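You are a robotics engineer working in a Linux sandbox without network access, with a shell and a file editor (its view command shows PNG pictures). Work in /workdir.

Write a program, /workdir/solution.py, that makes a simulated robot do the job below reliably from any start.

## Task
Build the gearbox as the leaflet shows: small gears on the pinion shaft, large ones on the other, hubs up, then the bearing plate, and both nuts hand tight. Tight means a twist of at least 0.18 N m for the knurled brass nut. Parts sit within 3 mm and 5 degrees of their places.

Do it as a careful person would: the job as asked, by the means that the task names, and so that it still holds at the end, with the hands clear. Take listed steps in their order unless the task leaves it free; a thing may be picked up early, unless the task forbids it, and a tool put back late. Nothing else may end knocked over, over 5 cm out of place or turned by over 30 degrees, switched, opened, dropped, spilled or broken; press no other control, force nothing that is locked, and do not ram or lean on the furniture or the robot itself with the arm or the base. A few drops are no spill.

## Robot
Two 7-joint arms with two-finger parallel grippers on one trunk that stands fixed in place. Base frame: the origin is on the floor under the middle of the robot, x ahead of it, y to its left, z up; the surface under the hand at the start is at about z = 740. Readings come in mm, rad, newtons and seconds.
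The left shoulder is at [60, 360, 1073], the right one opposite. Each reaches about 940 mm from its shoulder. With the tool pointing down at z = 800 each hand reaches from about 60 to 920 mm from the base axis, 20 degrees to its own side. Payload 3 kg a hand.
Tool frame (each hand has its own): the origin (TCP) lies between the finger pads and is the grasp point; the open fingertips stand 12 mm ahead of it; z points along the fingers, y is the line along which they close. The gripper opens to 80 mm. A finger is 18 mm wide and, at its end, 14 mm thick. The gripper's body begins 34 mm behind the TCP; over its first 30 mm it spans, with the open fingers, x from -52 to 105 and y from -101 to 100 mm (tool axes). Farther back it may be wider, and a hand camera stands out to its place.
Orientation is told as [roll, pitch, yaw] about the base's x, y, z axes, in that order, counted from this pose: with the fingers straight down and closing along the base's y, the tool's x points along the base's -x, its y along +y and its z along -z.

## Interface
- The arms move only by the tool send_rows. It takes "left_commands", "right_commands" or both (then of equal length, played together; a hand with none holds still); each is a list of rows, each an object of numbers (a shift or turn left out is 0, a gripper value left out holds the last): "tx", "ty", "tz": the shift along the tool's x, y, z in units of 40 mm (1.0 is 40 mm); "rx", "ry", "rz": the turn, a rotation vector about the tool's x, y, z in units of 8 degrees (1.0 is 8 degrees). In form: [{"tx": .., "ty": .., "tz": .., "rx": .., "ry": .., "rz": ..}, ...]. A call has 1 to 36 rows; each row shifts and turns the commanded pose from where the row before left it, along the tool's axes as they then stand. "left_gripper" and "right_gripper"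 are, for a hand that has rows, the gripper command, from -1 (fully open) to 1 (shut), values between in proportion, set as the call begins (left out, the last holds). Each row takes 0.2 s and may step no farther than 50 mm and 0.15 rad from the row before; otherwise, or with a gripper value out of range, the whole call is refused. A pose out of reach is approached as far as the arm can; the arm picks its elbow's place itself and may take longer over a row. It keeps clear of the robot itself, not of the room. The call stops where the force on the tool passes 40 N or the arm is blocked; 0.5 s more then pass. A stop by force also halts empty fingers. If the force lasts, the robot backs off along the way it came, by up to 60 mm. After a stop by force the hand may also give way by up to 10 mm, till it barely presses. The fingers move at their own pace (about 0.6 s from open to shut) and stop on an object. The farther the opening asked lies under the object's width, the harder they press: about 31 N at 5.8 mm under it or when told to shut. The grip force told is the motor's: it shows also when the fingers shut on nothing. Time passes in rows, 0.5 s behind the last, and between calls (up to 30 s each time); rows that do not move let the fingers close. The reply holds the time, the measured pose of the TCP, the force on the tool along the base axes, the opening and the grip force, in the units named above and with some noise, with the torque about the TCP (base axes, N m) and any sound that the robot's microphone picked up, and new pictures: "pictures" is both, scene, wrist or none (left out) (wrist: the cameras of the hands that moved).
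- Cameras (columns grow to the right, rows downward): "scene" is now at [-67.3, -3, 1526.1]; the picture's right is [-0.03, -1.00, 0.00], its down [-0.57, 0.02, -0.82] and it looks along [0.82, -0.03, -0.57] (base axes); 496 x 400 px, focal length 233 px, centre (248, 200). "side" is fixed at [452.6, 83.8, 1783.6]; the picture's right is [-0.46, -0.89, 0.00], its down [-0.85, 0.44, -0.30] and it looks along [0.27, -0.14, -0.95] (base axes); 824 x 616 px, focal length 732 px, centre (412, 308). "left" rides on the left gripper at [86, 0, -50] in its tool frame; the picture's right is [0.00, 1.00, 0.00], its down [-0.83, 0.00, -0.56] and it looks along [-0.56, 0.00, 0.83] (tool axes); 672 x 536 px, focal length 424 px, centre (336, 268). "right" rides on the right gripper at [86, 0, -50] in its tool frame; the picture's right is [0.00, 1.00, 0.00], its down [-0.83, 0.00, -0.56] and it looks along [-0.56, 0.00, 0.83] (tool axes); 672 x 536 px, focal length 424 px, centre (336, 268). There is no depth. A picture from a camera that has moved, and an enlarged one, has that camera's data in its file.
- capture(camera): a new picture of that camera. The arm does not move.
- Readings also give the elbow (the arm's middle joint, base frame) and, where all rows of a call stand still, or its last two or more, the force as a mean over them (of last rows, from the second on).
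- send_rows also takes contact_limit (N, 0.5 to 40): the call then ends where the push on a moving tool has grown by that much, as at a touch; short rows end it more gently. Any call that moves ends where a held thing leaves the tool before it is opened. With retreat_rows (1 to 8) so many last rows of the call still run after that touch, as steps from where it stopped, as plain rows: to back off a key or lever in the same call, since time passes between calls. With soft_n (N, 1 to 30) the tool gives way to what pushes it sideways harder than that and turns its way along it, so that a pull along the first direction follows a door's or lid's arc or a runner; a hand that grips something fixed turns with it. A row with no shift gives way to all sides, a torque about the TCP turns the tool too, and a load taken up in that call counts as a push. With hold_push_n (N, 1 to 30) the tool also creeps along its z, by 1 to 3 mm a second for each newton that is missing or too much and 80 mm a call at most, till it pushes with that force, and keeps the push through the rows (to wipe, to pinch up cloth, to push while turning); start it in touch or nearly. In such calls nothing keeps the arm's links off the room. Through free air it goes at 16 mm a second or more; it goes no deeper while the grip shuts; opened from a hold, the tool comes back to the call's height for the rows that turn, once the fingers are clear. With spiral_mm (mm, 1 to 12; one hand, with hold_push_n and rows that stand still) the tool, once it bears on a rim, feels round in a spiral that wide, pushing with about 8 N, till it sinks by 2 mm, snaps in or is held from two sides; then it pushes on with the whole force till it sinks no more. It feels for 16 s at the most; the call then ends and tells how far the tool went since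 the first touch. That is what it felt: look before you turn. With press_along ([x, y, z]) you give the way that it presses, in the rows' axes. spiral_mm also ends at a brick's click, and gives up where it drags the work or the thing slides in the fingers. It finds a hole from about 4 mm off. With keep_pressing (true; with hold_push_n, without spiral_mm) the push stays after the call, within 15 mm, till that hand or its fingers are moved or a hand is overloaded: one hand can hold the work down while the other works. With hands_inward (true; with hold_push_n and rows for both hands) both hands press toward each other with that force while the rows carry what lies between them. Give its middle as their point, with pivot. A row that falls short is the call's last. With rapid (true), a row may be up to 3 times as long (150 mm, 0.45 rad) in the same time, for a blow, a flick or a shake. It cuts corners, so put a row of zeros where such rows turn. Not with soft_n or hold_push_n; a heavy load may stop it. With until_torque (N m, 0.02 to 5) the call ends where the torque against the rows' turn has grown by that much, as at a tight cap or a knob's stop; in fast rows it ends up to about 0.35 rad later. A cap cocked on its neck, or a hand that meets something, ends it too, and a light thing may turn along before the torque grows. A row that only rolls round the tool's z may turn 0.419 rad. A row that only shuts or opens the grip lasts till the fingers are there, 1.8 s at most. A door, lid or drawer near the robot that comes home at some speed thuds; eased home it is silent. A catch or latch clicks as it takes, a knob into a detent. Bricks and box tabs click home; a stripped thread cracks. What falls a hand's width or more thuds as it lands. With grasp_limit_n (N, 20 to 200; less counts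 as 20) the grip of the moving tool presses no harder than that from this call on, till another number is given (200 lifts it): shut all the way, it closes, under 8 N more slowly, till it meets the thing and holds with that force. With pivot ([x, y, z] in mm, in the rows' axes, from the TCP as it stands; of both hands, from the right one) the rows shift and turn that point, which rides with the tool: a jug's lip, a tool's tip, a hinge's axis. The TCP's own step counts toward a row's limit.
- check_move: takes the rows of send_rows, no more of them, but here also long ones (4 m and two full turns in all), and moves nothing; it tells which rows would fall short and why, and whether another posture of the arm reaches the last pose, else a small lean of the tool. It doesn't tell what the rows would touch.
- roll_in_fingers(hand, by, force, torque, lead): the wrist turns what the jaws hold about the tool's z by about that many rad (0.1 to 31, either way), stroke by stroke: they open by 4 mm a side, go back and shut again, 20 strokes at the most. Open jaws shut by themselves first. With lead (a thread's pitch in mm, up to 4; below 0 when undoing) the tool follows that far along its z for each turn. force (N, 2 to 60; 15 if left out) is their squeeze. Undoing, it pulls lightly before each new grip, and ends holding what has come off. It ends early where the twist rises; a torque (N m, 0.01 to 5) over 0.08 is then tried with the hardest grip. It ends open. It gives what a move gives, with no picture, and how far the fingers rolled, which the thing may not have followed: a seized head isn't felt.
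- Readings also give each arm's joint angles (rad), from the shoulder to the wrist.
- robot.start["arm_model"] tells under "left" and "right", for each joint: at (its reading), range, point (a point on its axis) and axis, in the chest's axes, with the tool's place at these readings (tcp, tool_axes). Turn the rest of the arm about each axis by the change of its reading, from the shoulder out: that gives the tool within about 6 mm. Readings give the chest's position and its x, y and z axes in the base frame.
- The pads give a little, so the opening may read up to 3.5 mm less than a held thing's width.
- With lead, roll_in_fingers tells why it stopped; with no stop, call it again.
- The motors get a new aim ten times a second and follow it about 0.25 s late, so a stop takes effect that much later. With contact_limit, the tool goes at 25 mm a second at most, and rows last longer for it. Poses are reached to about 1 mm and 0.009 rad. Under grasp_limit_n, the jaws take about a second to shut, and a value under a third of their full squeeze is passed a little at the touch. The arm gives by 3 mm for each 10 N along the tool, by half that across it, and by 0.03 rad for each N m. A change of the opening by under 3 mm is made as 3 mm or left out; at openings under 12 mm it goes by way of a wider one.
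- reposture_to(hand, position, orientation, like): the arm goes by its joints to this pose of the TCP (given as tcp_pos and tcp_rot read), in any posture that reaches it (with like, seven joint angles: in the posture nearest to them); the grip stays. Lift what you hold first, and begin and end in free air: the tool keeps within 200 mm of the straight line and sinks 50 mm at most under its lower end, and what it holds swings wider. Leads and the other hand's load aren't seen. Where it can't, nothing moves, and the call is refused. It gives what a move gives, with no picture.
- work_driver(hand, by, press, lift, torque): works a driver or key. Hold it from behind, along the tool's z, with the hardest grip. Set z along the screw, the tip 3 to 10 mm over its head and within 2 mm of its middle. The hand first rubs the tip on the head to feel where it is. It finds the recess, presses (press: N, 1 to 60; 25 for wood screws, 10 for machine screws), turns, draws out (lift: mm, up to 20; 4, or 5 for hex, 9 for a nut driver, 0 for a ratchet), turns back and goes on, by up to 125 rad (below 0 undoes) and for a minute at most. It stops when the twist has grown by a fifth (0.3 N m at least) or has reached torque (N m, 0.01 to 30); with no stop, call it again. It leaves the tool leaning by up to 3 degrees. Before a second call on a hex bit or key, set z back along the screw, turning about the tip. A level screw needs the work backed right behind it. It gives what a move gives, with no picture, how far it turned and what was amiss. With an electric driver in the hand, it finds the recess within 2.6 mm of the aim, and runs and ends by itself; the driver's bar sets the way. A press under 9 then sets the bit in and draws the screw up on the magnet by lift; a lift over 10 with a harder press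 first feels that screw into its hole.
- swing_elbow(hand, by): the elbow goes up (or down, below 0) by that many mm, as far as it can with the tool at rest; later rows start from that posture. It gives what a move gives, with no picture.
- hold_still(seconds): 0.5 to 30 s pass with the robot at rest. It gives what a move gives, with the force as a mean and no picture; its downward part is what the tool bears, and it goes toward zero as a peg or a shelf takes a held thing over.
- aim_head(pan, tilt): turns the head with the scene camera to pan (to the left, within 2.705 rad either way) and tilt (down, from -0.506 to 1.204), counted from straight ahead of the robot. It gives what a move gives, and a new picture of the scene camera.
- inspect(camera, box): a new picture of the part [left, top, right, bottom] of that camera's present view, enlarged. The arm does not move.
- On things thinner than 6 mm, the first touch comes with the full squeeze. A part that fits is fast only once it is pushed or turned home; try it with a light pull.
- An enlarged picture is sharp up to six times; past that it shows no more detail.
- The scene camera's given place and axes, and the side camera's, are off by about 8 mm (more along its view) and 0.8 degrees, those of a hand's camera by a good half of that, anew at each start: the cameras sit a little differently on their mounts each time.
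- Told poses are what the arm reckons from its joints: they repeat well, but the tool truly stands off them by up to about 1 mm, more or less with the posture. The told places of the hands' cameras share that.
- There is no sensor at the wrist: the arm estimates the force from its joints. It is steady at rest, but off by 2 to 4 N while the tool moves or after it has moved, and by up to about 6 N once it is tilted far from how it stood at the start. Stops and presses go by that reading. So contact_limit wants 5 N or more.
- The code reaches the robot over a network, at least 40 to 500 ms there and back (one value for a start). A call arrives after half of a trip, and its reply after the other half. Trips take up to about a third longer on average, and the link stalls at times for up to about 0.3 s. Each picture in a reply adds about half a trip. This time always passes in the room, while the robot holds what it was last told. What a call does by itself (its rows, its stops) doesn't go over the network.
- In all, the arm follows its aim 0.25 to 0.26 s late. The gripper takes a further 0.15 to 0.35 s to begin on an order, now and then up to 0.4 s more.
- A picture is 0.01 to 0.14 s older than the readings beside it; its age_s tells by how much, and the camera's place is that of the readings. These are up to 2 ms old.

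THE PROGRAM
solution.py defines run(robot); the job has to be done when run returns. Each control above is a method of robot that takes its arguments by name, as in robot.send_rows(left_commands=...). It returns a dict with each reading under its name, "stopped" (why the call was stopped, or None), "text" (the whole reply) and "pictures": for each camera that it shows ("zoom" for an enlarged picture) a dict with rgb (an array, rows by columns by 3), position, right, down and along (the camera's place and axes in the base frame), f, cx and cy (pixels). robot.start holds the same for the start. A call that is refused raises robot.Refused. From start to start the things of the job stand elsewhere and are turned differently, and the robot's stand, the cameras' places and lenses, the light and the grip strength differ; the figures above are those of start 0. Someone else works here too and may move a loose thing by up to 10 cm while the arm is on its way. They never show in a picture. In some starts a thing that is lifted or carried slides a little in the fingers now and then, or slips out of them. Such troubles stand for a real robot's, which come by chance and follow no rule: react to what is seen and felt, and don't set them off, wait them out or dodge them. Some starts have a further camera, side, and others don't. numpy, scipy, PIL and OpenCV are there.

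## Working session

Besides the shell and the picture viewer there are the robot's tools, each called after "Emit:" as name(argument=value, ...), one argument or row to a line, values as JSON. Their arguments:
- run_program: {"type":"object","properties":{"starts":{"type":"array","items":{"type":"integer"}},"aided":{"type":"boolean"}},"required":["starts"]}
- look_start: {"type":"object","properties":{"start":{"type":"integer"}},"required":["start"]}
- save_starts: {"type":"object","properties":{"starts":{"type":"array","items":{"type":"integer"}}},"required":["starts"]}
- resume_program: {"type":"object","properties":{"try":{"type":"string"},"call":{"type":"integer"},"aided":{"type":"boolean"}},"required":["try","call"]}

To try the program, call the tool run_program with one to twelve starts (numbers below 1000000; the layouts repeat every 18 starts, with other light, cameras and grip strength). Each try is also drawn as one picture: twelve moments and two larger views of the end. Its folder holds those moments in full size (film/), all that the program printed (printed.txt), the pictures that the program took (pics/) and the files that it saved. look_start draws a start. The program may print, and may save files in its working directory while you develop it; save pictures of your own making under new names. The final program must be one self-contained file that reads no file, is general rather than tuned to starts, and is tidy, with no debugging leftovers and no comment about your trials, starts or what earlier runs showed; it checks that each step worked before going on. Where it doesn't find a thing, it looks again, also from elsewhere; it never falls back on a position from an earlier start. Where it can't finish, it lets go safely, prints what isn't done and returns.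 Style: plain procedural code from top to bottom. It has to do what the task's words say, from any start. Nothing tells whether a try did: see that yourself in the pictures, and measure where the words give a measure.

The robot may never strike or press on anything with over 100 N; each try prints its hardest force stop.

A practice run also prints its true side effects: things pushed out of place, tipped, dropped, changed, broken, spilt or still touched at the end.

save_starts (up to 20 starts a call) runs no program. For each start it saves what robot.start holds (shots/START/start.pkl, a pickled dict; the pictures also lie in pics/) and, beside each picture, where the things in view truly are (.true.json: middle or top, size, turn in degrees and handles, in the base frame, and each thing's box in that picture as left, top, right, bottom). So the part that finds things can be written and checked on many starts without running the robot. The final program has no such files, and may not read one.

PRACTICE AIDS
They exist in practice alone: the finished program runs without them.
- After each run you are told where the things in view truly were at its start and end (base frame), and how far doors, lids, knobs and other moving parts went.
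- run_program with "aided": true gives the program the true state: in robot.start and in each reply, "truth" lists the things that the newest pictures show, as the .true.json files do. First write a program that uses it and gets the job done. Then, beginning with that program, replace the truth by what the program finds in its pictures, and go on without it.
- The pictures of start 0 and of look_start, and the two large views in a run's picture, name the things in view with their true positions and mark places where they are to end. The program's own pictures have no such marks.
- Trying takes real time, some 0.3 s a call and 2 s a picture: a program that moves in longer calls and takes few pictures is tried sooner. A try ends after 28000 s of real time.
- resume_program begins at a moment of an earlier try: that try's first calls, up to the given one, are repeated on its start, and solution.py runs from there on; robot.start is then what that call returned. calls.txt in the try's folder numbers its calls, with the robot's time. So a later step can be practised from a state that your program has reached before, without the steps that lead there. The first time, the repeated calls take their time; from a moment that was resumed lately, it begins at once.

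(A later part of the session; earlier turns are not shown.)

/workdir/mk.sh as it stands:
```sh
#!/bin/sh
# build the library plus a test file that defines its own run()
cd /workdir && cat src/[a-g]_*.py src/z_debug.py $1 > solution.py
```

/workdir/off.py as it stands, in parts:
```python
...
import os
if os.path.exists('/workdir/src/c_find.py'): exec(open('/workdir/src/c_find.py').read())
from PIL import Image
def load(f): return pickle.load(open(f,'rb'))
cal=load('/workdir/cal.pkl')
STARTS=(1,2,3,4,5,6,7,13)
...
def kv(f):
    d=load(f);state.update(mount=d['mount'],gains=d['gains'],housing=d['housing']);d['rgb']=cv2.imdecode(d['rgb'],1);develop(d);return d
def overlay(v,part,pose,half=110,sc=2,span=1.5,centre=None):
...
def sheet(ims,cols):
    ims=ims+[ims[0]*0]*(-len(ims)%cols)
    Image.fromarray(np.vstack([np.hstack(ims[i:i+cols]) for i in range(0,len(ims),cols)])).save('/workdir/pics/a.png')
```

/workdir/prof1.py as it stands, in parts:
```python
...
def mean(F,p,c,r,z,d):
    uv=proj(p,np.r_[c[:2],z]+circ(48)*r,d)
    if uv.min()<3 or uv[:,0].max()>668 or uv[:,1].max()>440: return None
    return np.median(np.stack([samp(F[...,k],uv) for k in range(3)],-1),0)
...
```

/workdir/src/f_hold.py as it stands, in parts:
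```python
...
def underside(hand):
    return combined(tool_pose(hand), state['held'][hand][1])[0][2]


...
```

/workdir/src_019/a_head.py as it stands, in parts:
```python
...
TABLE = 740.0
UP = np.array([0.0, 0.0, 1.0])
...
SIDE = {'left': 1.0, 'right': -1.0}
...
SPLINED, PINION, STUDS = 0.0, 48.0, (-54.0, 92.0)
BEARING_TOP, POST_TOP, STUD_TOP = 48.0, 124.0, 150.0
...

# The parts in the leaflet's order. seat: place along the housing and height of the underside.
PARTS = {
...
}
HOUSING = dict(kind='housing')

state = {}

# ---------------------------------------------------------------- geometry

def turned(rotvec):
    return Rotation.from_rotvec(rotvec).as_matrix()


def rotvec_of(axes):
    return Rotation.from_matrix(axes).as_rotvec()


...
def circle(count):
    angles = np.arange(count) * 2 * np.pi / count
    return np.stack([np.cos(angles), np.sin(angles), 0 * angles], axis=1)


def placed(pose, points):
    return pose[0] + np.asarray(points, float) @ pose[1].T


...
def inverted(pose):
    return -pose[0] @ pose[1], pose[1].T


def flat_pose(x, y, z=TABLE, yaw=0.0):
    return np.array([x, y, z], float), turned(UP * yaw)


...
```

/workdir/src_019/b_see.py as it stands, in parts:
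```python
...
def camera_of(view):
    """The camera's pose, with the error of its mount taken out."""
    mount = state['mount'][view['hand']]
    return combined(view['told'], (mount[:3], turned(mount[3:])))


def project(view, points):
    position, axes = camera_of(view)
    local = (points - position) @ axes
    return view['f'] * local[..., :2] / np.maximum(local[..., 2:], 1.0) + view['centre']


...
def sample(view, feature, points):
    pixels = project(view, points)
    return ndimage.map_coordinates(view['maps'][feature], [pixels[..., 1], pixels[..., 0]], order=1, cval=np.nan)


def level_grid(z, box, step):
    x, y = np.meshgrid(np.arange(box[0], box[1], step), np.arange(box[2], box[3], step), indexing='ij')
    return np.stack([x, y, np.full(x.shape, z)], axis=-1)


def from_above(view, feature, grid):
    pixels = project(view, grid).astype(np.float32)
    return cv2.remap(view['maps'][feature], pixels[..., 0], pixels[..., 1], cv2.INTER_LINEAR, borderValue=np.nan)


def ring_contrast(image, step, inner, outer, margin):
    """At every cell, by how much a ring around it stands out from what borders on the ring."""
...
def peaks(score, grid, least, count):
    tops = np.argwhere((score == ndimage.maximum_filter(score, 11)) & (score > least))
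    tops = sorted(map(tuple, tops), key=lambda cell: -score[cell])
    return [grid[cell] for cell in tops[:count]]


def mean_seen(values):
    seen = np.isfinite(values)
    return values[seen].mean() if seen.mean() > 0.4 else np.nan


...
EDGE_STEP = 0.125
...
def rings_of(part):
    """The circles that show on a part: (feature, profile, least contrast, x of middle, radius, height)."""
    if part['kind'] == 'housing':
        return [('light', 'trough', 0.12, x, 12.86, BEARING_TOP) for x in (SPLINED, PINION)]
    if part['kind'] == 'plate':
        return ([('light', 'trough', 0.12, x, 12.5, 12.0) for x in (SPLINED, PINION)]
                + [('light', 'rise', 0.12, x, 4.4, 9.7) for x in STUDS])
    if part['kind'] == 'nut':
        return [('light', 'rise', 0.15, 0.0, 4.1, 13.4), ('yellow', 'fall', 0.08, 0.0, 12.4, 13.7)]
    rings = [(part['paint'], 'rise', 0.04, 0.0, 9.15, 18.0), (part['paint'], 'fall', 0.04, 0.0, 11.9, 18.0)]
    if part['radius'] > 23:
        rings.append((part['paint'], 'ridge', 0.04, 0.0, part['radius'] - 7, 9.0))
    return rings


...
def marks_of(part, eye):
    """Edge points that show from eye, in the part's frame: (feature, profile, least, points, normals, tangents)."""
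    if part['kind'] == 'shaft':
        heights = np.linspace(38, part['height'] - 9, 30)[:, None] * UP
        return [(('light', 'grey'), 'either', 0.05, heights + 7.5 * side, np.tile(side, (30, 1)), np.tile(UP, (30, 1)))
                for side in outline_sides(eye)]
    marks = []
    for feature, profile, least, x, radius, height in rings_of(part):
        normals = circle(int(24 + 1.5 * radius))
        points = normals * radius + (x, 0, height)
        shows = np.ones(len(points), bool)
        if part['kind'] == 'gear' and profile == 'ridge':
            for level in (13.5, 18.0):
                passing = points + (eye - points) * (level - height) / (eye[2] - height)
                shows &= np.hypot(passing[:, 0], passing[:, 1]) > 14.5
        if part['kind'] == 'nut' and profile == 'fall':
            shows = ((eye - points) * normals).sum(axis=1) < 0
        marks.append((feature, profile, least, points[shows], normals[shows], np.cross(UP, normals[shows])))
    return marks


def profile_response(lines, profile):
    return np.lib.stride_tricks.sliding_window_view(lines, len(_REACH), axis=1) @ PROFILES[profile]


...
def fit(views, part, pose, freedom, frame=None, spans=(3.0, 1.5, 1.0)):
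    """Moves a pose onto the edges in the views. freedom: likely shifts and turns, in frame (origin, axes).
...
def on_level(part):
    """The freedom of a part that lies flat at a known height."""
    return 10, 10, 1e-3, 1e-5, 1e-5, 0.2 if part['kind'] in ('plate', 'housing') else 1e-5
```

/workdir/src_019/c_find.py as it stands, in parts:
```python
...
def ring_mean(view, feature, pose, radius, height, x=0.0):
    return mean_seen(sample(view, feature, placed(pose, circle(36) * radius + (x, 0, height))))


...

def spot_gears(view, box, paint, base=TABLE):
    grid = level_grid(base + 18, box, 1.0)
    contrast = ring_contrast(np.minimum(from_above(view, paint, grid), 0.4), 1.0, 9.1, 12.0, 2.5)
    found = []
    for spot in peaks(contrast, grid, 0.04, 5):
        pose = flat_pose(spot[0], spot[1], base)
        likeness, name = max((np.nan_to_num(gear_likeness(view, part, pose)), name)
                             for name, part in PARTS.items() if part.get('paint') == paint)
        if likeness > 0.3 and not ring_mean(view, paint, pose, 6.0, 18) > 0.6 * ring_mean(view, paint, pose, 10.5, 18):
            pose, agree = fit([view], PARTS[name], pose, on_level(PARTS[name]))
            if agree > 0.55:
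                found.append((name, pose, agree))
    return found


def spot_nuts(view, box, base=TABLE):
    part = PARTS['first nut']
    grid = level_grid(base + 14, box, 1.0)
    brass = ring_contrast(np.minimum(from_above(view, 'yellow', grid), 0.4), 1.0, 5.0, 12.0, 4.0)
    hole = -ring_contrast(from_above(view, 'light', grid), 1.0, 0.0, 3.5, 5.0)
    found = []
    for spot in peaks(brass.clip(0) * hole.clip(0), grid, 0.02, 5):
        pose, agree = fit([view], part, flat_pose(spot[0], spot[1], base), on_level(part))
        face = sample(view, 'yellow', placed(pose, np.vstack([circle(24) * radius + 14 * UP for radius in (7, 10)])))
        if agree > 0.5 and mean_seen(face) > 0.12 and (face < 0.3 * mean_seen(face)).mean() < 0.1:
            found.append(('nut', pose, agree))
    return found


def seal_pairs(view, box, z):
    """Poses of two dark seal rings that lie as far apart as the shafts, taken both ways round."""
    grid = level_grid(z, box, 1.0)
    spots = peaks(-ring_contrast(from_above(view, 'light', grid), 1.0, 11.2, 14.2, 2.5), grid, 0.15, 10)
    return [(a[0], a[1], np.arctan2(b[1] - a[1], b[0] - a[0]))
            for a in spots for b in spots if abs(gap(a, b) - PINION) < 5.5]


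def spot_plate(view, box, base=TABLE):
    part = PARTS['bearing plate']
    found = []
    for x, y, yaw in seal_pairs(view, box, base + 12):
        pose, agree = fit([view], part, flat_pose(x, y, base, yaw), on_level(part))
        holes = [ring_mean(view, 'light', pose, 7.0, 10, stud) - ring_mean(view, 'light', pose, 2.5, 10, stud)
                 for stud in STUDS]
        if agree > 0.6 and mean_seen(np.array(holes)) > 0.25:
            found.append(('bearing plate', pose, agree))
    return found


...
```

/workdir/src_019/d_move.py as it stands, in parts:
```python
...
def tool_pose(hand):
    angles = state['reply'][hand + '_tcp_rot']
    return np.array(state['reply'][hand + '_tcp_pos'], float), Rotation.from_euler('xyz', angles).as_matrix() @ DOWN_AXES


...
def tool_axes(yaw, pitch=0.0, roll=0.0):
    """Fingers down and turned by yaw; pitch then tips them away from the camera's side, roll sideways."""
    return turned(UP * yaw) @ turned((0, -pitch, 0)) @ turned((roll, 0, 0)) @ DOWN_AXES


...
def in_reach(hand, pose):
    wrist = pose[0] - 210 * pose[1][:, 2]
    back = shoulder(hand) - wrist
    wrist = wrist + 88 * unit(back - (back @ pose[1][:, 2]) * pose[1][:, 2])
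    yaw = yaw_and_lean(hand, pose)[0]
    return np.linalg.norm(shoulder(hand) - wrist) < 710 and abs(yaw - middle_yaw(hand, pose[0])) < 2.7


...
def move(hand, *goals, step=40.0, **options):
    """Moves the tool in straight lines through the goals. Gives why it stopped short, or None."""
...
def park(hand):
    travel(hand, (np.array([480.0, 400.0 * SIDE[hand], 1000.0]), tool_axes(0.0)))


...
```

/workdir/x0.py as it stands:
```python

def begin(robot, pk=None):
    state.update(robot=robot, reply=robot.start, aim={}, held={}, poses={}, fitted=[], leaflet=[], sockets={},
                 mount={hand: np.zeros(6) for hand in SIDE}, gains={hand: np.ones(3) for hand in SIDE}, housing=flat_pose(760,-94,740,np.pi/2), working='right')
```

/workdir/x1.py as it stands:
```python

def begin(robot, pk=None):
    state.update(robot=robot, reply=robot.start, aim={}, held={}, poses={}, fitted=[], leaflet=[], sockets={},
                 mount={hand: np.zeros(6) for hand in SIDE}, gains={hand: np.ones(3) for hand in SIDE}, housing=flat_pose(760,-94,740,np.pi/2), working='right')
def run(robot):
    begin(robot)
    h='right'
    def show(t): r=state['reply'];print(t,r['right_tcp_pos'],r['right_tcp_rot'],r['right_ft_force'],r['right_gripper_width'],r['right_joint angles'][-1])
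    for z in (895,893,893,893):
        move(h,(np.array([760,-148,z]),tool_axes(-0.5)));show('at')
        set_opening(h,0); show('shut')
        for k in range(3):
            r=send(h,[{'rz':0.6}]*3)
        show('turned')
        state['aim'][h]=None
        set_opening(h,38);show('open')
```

View /workdir/pics/a.png

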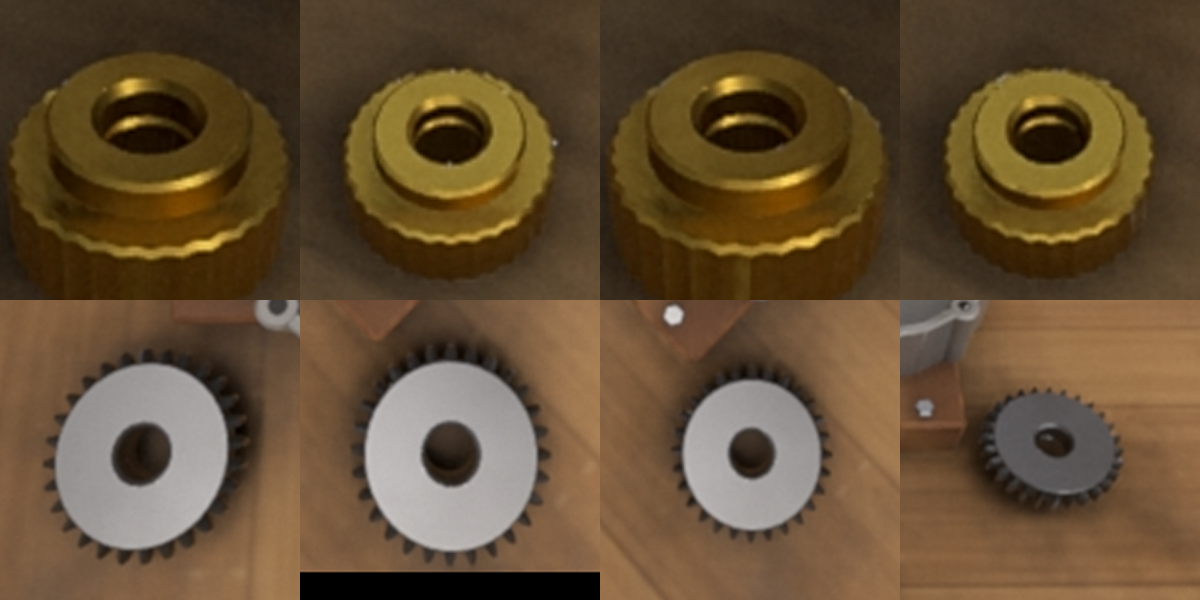

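```bash
cd /workdir && cat x0.py > x1.py && cat >> x1.py <<'EOF'
def run(robot):
    begin(robot)
    print({h:[np.round(j['range'],2).tolist() for j in robot.start['arm_model'][h]['joints']] for h in SIDE} if 'joints' in robot.start['arm_model']['left'] else robot.start['arm_model']['left'])
    for h in SIDE: park(h)
    M=np.array([560.,0,960])
    for h in SIDE:
        lean=turned((-SIDE[h]*np.pi/2,0,0))
        for yaw in (-135,-90,-45,0,45,90,135):
            y=np.radians(yaw)
            up=(M+(0,SIDE[h]*200,40),tool_axes(y))
            if not in_reach(h,up): continue
            a=move(h,up)
            b=move(h,(M+(0,SIDE[h]*100,0),lean@tool_axes(y)),(M+(0,SIDE[h]*10,0),lean@tool_axes(y)))
            r=state['reply']
            print(h,yaw,a,b,np.round(r[h+'_joint angles'],2),r[h+'_elbow'],r[h+'_ft_force'],tool_pose(h)[0],np.round(rotvec_of(tool_pose(h)[1].T@lean@tool_axes(y)),3))
            move(h,up)
            park(h)
EOF
sh mk.sh x1.py
```

```text
(no output)
```

Emit:
run_program(
  starts=[12],
  aided=true,
)

```text
start 12: the program ran to its end; ended at 173 s after 50 calls; force stops 0; side effects: none; picture: runs/021_start12/film.png
truly, at the start (base frame, mm): pinion shaft middle [844.0, -243.0, 804.0], turned -95.0 degrees; splined shaft middle [837.0, -313.0, 809.0], turned -95.0 degrees; large red marked gear middle [607.0, -278.0, 749.0], turned -68.0 degrees; large yellow marked gear middle [733.0, 302.0, 749.0], turned -121.0 degrees; small yellow marked gear middle [678.0, -425.0, 749.0], turned 99.0 degrees; large green marked gear middle [711.0, -206.0, 749.0], turned -151.0 degrees; small green marked gear middle [645.0, 173.0, 749.0], turned 149.0 degrees; large blue marked gear middle [745.0, -333.0, 749.0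], turned 165.0 degrees; small blue marked gear middle [723.0, 188.0, 749.0], turned 177.0 degrees; bearing plate middle [626.0, -37.0, 746.0], turned -103.0 degrees; knurled brass nut middle [552.0, 4.0, 747.0], turned 7.0 degrees; knurled brass nut middle [806.0, 196.0, 747.0], turned 10.0 degrees
truly, at the end (base frame, mm): pinion shaft middle [844.0, -243.0, 804.0], turned -95.0 degrees; splined shaft middle [837.0, -313.0, 809.0], turned -95.0 degrees; large red marked gear middle [607.0, -278.0, 749.0], turned -68.0 degrees; large yellow marked gear middle [733.0, 302.0, 749.0], turned -121.0 degrees; small yellow marked gear middle [678.0, -425.0, 749.0], turned 99.0 degrees; large green marked gear middle [711.0, -206.0, 749.0], turned -151.0 degrees; small green marked gear middle [645.0, 173.0, 749.0], turned 149.0 degrees; large blue marked gear middle [745.0, -333.0, 749.0], turned 165.0 degrees; small blue marked gear middle [723.0, 188.0, 749.0], turned 177.0 degrees; bearing plate middle [626.0, -37.0, 746.0], turned -103.0 degrees; knurled brass nut middle [552.0, 4.0, 747.0], turned 7.0 degrees; knurled brass nut middle [806.0, 196.0, 747.0], turned 10.0 degrees
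13491, -0.01449, 0.04102, 2.0361, 0.00035, 1.11963, 0.17575], 'range': [[-2.86234, 2.86234], [-1.72788, 1.72788], [-2.86234, 2.86234], [0.10472, 3.03687], [-2.86234, 2.86234], [-0.57596, 3.12414], [-3.64774, 2.07694]], 'point': [[60.0, 360.0, 0.0], [60.0, 360.0, 0.0], [55.5, 360.6, 316.0], [136.7, 346.2, 317.2], [512.4, 279.5, 224.1], [512.4, 279.5, 224.1], [599.1, 264.1, 117.1]], 'axis': [[0.0, 0.0, -1.0], [0.1345, 0.9909, 0.0], [0.0143, -0.0019, -0.9999], [0.1749, 0.9846, 0.0006], [-0.8862, 0.1572, 0.4358], [0.1748, 0.9846, 0.0003], [-0.0004, -0.0002, 1.0]], 'slides': [False, False, False, False, False, False, False], 'tcp': [599.1, 264.2, 17.1], 'tool_axes': [[-1.0, -0.0001, -0.0004], [-0.0001, 1.0, 0.0002], [0.0004, 0.0002, -1.0]]}
left -135 None None [ 0.24  0.44  0.07  2.15  1.82  1.4  -3.41] [263.0, 305.0, 1323.0] [2.1, -0.1, 2.0] [560.1  10.2 960.3] [ 0.001  0.004 -0.001]
left -90 None None [ 0.23  0.45  0.08  2.15  1.82  1.39 -2.63] [264.1, 306.1, 1322.1] [0.3, 0.3, 1.7] [559.9   9.5 959.5] [-0.001  0.003 -0.002]
left -45 None None [ 0.2   0.44  0.1   2.16  1.81  1.38 -1.84] [263.3, 309.1, 1323.0] [0.8, -0.8, 0.6] [559.3  10.4 960.7] [-0.002 -0.001  0.   ]
left 0 None None [ 0.22  0.44  0.1   2.16  1.81  1.38 -1.05] [263.0, 307.0, 1322.9] [1.0, 0.3, -0.1] [559.4   9.3 960.2] [-0.     0.002  0.005]
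left 45 None None [ 0.2   0.44  0.11  2.16  1.81  1.38 -0.27] [263.1, 309.1, 1324.1] [2.8, 0.5, 0.2] [560.   10.5 961.3] [ 0.     0.001 -0.   ]
left 90 None None [0.17 0.45 0.14 2.15 1.8  1.37 0.51] [265.9, 313.1, 1322.0] [1.7, 0.7, 0.8] [560.   10.3 960.4] [ 0.006 -0.003 -0.002]
right -90 None None [-0.    0.47  0.33  2.15  1.75  1.3   0.5 ] [271.8, -333.9, 1320.0] [-0.4, -2.9, -0.1] [559.6 -10.1 959.5] [-0.002  0.    -0.   ]
right -45 None None [ 0.06  0.46  0.26  2.15  1.77  1.33 -0.28] [270.2, -325.8, 1321.0] [0.7, -5.1, -1.2] [560.2 -10.  960.5] [ 0.    -0.002  0.003]
right 0 None None [ 0.16  0.45  0.14  2.15  1.8   1.37 -1.06] [266.0, -314.1, 1322.0] [1.0, -4.1, -0.5] [560.6 -11.  959.9] [ 0.003 -0.     0.002]
right 45 None None [ 0.26  0.45  0.04  2.15  1.82  1.4  -1.84] [263.2, -302.2, 1321.9] [1.0, -5.0, -0.5] [561.  -10.3 959.3] [ 0.003  0.    -0.001]
right 90 None None [ 0.35  0.44 -0.05  2.16  1.85  1.44 -2.62] [259.1, -291.9, 1323.1] [0.4, -5.8, 0.2] [559.9 -10.3 960. ] [-0.001  0.002 -0.003]
right 135 None None [ 0.44  0.45 -0.15  2.16  1.87  1.47 -3.39] [255.0, -281.1, 1322.9] [-0.8, -4.6, -1.2] [559.9 -10.6 959.5] [-0.001  0.    -0.004]
```

```bash
cd /workdir && python - <<'EOF'
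import re
def sub(p, pairs):
    s=open(p).read()
    for a,b in pairs:
        assert a in s, (p,a)
        s=s.replace(a,b)
    open(p,'w').write(s)

p='src/a_head.py';s=open(p).read()
a=s.index("# The parts in the leaflet's order");b=s.index('HOUSING = ')
s=s[:a]+'''# grip: the width where a part is held. tips: how high over its underside the fingertips then are.
SHAFT = dict(kind='shaft', grip=15.0)
GEAR = dict(kind='gear', height=18.0, grip=24.5, tips=11.0)
PLATE = dict(kind='plate', radius=19.0, height=12.0, grip=21.5, tips=3.5)
NUT = dict(kind='nut', radius=13.0, height=14.0, grip=25.0, tips=3.0)
HOUSING = dict(kind='housing')

# The parts in the leaflet's order. seat: place along the housing and height of the underside.
PARTS = {
    'splined shaft': dict(SHAFT, radius=10.5, height=122.0, seat=(SPLINED, 31.0)),
    'pinion shaft': dict(SHAFT, radius=15.0, height=112.0, seat=(PINION, 31.0)),
    'large red gear': dict(GEAR, paint='red', radius=37.0, seat=(SPLINED, 51.0)),
    'large yellow gear': dict(GEAR, paint='yellow', radius=33.0, seat=(SPLINED, 69.0)),
    'small yellow gear': dict(GEAR, paint='yellow', radius=19.0, seat=(PINION, 69.0)),
    'large green gear': dict(GEAR, paint='green', radius=30.0, seat=(SPLINED, 87.0)),
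    'small green gear': dict(GEAR, paint='green', radius=22.0, seat=(PINION, 87.0)),
    'large blue gear': dict(GEAR, paint='blue', radius=28.0, seat=(SPLINED, 105.0)),
    'small blue gear': dict(GEAR, paint='blue', radius=24.0, seat=(PINION, 105.0)),
    'bearing plate': dict(PLATE, seat=(SPLINED, POST_TOP)),
    'first nut': dict(NUT, seat=(STUDS[0], 134.0)),
    'second nut': dict(NUT, seat=(STUDS[1], 134.0)),
}

state = {}


def upturned(part):
    """The shape of a gear or nut that lies on its head."""
    if part['kind'] == 'gear':
        return dict(part, kind='upturned gear', grip=2 * part['radius'] - 1, tips=6.0)
    return dict(part, kind='upturned nut')


def shape_of(name):
    return upturned(PARTS[name]) if name in state['upturned'] else PARTS[name]
'''+s[s.index('\n\n# ---------------------------------------------------------------- geometry'):]
open(p,'w').write(s)

sub('src/b_see.py',[('''    if part['kind'] == 'nut':
        return [('light', 'rise', 0.15, 0.0, 4.1, 13.4), ('yellow', 'fall', 0.08, 0.0, 12.4, 13.7)]
''','''    if part['kind'] in ('nut', 'upturned nut'):
        knurl_top = 13.7 if part['kind'] == 'nut' else 9.7
        return [('light', 'rise', 0.15, 0.0, 4.1, 13.4), ('yellow', 'fall', 0.08, 0.0, 12.4, knurl_top)]
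    if part['kind'] == 'upturned gear':
        return [(('light', 'grey'), 'either', 0.15, 0.0, radius, 18.0) for radius in (8.2, part['radius'] - 4.7)]
'''),
("""        if part['kind'] == 'nut' and profile == 'fall':
            shows = ((eye - points) * normals).sum(axis=1) < 0
""","""        if part['kind'] in ('nut', 'upturned nut') and profile == 'fall':
            shows = ((eye - points) * normals).sum(axis=1) < 0
"""),
("""        if part['kind'] == 'gear' and profile == 'ridge':
            for level in (13.5, 18.0):
                passing = points + (eye - points) * (level - height) / (eye[2] - height)
                shows &= np.hypot(passing[:, 0], passing[:, 1]) > 14.5
        if part['kind'] in ('nut', 'upturned nut') and profile == 'fall':
            shows = ((eye - points) * normals).sum(axis=1) < 0
""","""        if part['kind'] in ('nut', 'upturned nut') and profile == 'fall':
            shows = ((eye - points) * normals).sum(axis=1) < 0
        if height < 10 and part['kind'] in ('gear', 'upturned nut'):  # the hub or collar hides some of the ring
            for level in (part['height'] - 4, part['height']):
                passing = points + (eye - points) * (level - height) / (eye[2] - height)
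                shows &= np.hypot(passing[:, 0], passing[:, 1]) > (14.5 if part['kind'] == 'gear' else 9.5)
""")])

p='src/c_find.py';s=open(p).read()
a=s.index('def spot_nuts');b=s.index('def seal_pairs')
s=s[:a]+'''def radial_range(view, feature, pose, radii, height):
    """By how much a feature typically varies across a ring-shaped face."""
    values = sample(view, feature, placed(pose, circle(36)[:, None] * radii[:, None] + height * UP))
    return np.median(np.nan_to_num(np.ptp(values, axis=1)))


def shows_collar(view, pose):
    """Tells whether a nut has its collar up instead of its flat face."""
    return radial_range(view, 'light', pose, np.linspace(7, 11, 9), NUT['height']) > 0.27


def spot_nuts(view, box):
    grid = level_grid(TABLE + 14, box, 1.0)
    brass = ring_contrast(np.minimum(from_above(view, 'yellow', grid), 0.4), 1.0, 5.0, 12.0, 4.0)
    hole = -ring_contrast(from_above(view, 'light', grid), 1.0, 0.0, 3.5, 5.0)
    found = []
    for spot in peaks(brass.clip(0) * hole.clip(0), grid, 0.02, 5):
        part = NUT
        pose, agree = fit([view], part, flat_pose(spot[0], spot[1]), on_level(part))
        if shows_collar(view, pose):
            part = upturned(NUT)
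            pose, agree = fit([view], part, pose, on_level(part))
        face = sample(view, 'yellow', placed(pose, np.vstack([circle(24) * radius + 14 * UP for radius in (7, 10)])))
        if agree > 0.5 and mean_seen(face) > 0.12 and (face < 0.3 * mean_seen(face)).mean() < 0.1:
            found.append((part['kind'], pose, agree))
    return found


def spot_upturned_gear(view, box, name):
    """A gear on its head shows no paint, only a plain grey disc within its teeth."""
    part = upturned(PARTS[name])
    grid = level_grid(TABLE + 16, box, 1.0)
    contrast = ring_contrast(from_above(view, 'not_wood', grid), 1.0, 0.0, part['radius'], 6.0)
    found = []
    for spot in peaks(contrast, grid, 0.25, 8):
        pose, agree = fit([view], part, flat_pose(spot[0], spot[1]), on_level(part), spans=(4.0, 2.0, 1.0))
        face = np.linspace(10, part['radius'] - 6.5, 6)
        plain = radial_range(view, 'light', pose, face, 18) < 0.15 and ring_mean(view, 'grey', pose, 10.5, 18) > 0.7
        if plain and agree > 0.6:
            found.append((name, pose, agree))
    return found


'''+s[b:]
s=s.replace("def spot_gears(view, box, paint, base=TABLE):\n    grid = level_grid(base + 18","def spot_gears(view, box, paint):\n    grid = level_grid(TABLE + 18").replace("pose = flat_pose(spot[0], spot[1], base)","pose = flat_pose(spot[0], spot[1])")
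s=s.replace("def spot_plate(view, box, base=TABLE):\n    part = PARTS['bearing plate']\n","def spot_plate(view, box):\n").replace("seal_pairs(view, box, base + 12)","seal_pairs(view, box, TABLE + 12)").replace("fit([view], part, flat_pose(x, y, base, yaw), on_level(part))","fit([view], PLATE, flat_pose(x, y, TABLE, yaw), on_level(PLATE))")
open(p,'w').write(s)
EOF
sed -i 's/^cal=load/state["upturned"]=set()\ncal=load/' off.py
cat > t20.py <<'EOF'
exec(open('/workdir/off.py').read())
box=(530,940,-560,480)
for f in sorted(glob.glob('runs/015_start11/v*_unseen.pkl')):
    v=kv(f);print(f[-20:],[(n,p[0][:2].round(1).tolist(),round(float(a),2)) for n,p,a in spot_nuts(v,box)])
for f in sorted(glob.glob('runs/017_start12/v*_search.pkl')):
    v=kv(f);print(f[-20:],camera_of(v)[0].round(),[(n,p[0][:2].round(1).tolist(),round(float(a),2)) for nm in PARTS if 'gear' in nm for n,p,a in spot_upturned_gear(v,box,nm)])
EOF
python t20.py
```

```text
t11/v0326_unseen.pkl []
t11/v0331_unseen.pkl []
t11/v0338_unseen.pkl []
t11/v0343_unseen.pkl [('upturned nut', [626.3, 78.9], 0.54)]
t11/v0345_unseen.pkl []
t11/v0350_unseen.pkl [('upturned nut', [626.0, 78.8], 0.57)]
t11/v0357_unseen.pkl []
t11/v0362_unseen.pkl [('upturned nut', [626.0, 78.8], 0.52)]
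t11/v0367_unseen.pkl [('upturned nut', [626.3, 78.8], 0.57)]
t11/v0372_unseen.pkl []
t11/v0377_unseen.pkl [('upturned nut', [626.0, 78.9], 0.53)]
t11/v0382_unseen.pkl [('upturned nut', [625.8, 79.5], 0.53)]
t11/v0384_unseen.pkl []
t11/v0389_unseen.pkl [('upturned nut', [626.0, 78.7], 0.52)]
t12/v0149_search.pkl [ 759. -167. 1028.] [('small yellow gear', [648.3, 148.3], 0.66), ('large green gear', [670.2, -195.0], 0.86)]
t12/v0151_search.pkl [ 691. -153. 1031.] [('large green gear', [670.1, -194.5], 0.82), ('small green gear', [649.2, 159.9], 0.63)]
t12/v0153_search.pkl [ 690. -154. 1095.] [('large green gear', [670.1, -195.2], 0.62)]
t12/v0155_search.pkl [ 473.  -61. 1062.] []
t12/v0157_search.pkl [ 547. -421. 1057.] []
t12/v0159_search.pkl [ 693. -400. 1041.] []
t12/v0161_search.pkl [ 748. -371. 1041.] [('large green gear', [670.0, -195.4], 0.64)]
t12/v0163_search.pkl [ 486. -201. 1038.] []
t12/v0165_search.pkl [ 609. -231. 1041.] [('large green gear', [669.8, -194.5], 0.76)]
t12/v0167_search.pkl [ 673. -100. 1061.] [('large green gear', [670.3, -194.7], 0.82)]
t12/v0170_search.pkl [ 511.  290. 1093.] []
t12/v0172_search.pkl [ 760.  288. 1046.] []
t12/v0174_search.pkl [ 685.  250. 1045.] []
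t12/v0176_search.pkl [ 513.  100. 1029.] []
t12/v0178_search.pkl [ 573.  400. 1048.] []
t12/v0180_search.pkl [ 701.  380. 1033.] []
t12/v0182_search.pkl [ 632.  194. 1033.] [('large green gear', [671.8, -192.2], 0.82)]
t12/v0184_search.pkl [ 695.  120. 1025.] []
```

```bash
cd /workdir && cat > t21.py <<'EOF'
exec(open('/workdir/off.py').read())
ims=[];part=upturned(NUT)
for f in sorted(glob.glob('runs/015_start11/v*_unseen.pkl'))[:3]:
    v=kv(f);p,a=fit([v],part,flat_pose(626,79),on_level(part));print(p[0],a,radial_range(v,'light',p,np.linspace(7,11,9),14));ims.append(overlay(v,part,p,66,3))
    c=project(v,placed(p,[0,0,7]));M=np.array([[-3,0,3*(66+c[0])],[0,-3,3*(66+c[1])]],float)
    y=cv2.warpAffine(np.nan_to_num(v['maps']['yellow']),M,(396,396));ims.append(np.dstack([(y*200).clip(0,255).astype(np.uint8)]*3))
sheet(ims[::2]+ims[1::2],3)
EOF
python t21.py
```

```text
[625.56251511  78.98257588 740.00000081] 0.75 0.37888598
[626.02650169  79.06743107 740.0000011 ] 0.5111111111111111 0.675961
[625.82239354  79.15883976 740.00000114] 0.75 0.3924253
```

View /workdir/pics/a.png

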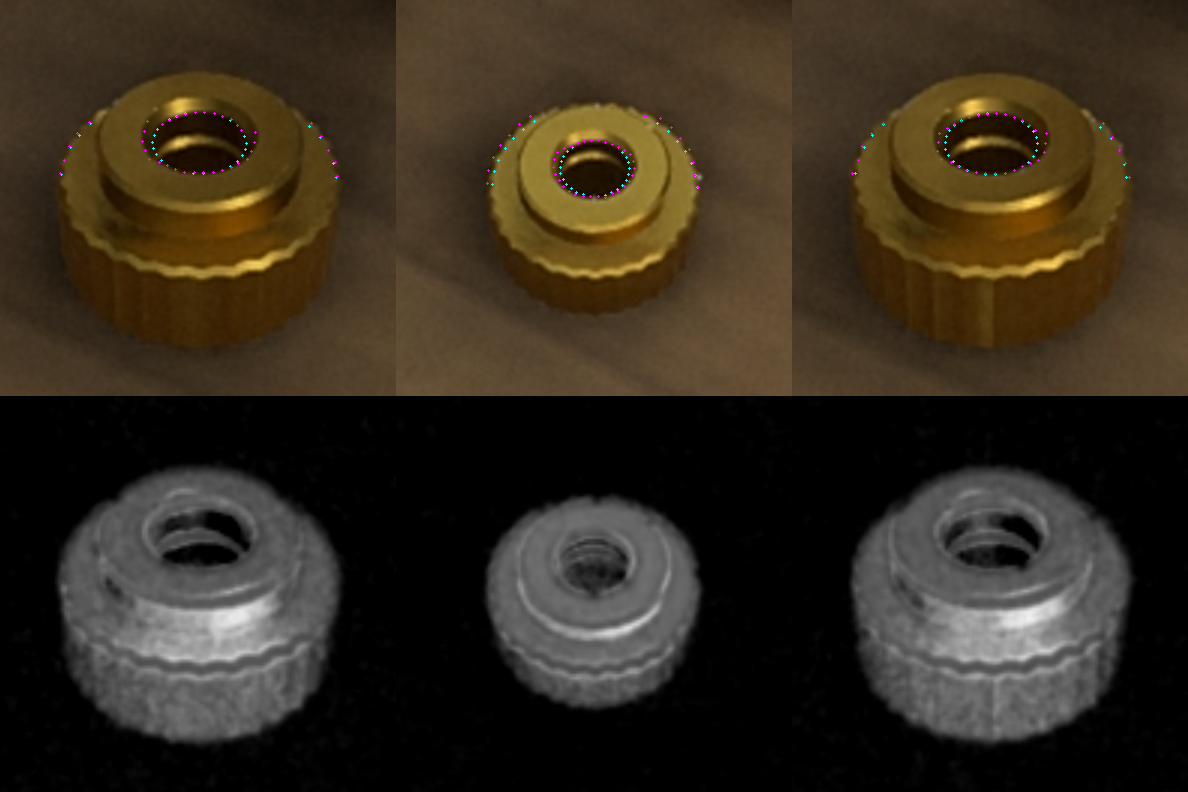

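```bash
cd /workdir && cat > sub.py <<'EOF'
def sub(p, pairs):
    s=open(p).read()
    for a,b in pairs:
        assert a in s, (p,a)
        s=s.replace(a,b)
    open(p,'w').write(s)
def between(p,a,b,new):
    s=open(p).read();i=s.index(a);j=s.index(b,i) if b else len(s)
    open(p,'w').write(s[:i]+new+s[j:])
EOF
python - <<'EOF'
from sub import *
sub('src/b_see.py',[('''    if part['kind'] in ('nut', 'upturned nut'):
        knurl_top = 13.7 if part['kind'] == 'nut' else 9.7
        return [('light', 'rise', 0.15, 0.0, 4.1, 13.4), ('yellow', 'fall', 0.08, 0.0, 12.4, knurl_top)]
''','''    if part['kind'] == 'nut':
        return [('light', 'rise', 0.15, 0.0, 4.1, 13.4), ('yellow', 'fall', 0.08, 0.0, 12.4, 13.7)]
    if part['kind'] == 'upturned nut':
        return [('light', 'rise', 0.15, 0.0, 4.4, 13.6)] + [('yellow', 'fall', 0.08, 0.0, 12.5, z) for z in (0.5, 9.7)]
'''),
("""            shows = ((eye - points) * normals).sum(axis=1) < 0
        if height < 10 and""","""            shows = (((eye - points) * normals).sum(axis=1) < 0) == (height > 1)
        if height < 10 and""")])
EOF
python t20.py | head -14
```

```text
t11/v0326_unseen.pkl []
t11/v0331_unseen.pkl [('upturned nut', [626.1, 79.3], 0.56)]
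t11/v0338_unseen.pkl []
t11/v0343_unseen.pkl []
t11/v0345_unseen.pkl []
t11/v0350_unseen.pkl []
t11/v0357_unseen.pkl []
t11/v0362_unseen.pkl []
t11/v0367_unseen.pkl [('upturned nut', [626.4, 79.1], 0.55)]
t11/v0372_unseen.pkl [('upturned nut', [626.1, 79.0], 0.59)]
t11/v0377_unseen.pkl [('upturned nut', [626.0, 79.2], 0.56)]
t11/v0382_unseen.pkl [('upturned nut', [626.1, 79.4], 0.53)]
t11/v0384_unseen.pkl []
t11/v0389_unseen.pkl [('upturned nut', [626.1, 79.1], 0.55)]
```

```bash
cd /workdir && python t21.py; cat > t22.py <<'EOF'
exec(open('/workdir/off.py').read())
part=upturned(NUT)
for f in sorted(glob.glob('runs/015_start11/v*_unseen.pkl'))[:6]:
    v=kv(f);p=flat_pose(626,79)
    eye=camera_of(v)[0]
    out=[]
    for feature,profile,least,pts,nr,tg in marks_of(part,placed(inverted(p),eye)):
        offs=np.arange(-5,5.01,EDGE_STEP);L=placed(p,pts)[:,None]+nr[:,None]*offs[:,None]
        r=np.nan_to_num(profile_response(sample(v,feature,L),profile));o=offs[len(_REACH)//2+r.argmax(1)]
        out.append((len(o),np.round(np.percentile(o,[15,50,85]),2).tolist(),round(float(np.median(r.max(1))),2)))
    face = sample(v, 'yellow', placed(p, np.vstack([circle(24) * radius + 14 * UP for radius in (7, 10)])))
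    print(out,mean_seen(face),(face < 0.3 * mean_seen(face)).mean())
EOF
python t22.py
```

```text
[625.71218524  79.13054527 739.9999976 ] 0.65 0.37458277
[626.06296956  79.2586469  739.9999998 ] 0.5151515151515151 0.6837318
[625.89284186  79.22150201 739.99999821] 0.7 0.39268064
[(30, [-0.88, 0.25, 0.54], 0.8), (20, [-0.27, 0.0, 0.12], 0.32), (10, [-0.33, 0.0, 0.12], 0.33)] 0.35263345 0.20833333333333334
[(30, [-0.38, 0.0, 0.25], 1.15), (20, [-0.82, -0.38, -0.23], 0.31), (16, [0.12, 0.56, 0.75], 0.32)] 0.50953317 0.041666666666666664
[(30, [-0.62, -0.12, 0.38], 0.82), (20, [-0.38, -0.19, 0.12], 0.36), (10, [-0.21, 0.12, 0.25], 0.34)] 0.38499197 0.20833333333333334
[(30, [-0.25, -0.12, 0.33], 1.15), (20, [-1.09, -0.5, -0.36], 0.3), (16, [0.16, 0.5, 0.72], 0.32)] 0.5047881 0.041666666666666664
[(30, [-0.75, 0.0, 0.33], 0.82), (20, [-0.38, -0.12, 0.25], 0.35), (10, [-0.25, 0.06, 0.38], 0.34)] 0.37044123 0.20833333333333334
[(30, [-0.46, 0.12, 0.38], 1.1), (20, [-1.06, -0.38, -0.12], 0.28), (16, [0.12, 0.56, 0.75], 0.32)] 0.49177304 0.0625
```

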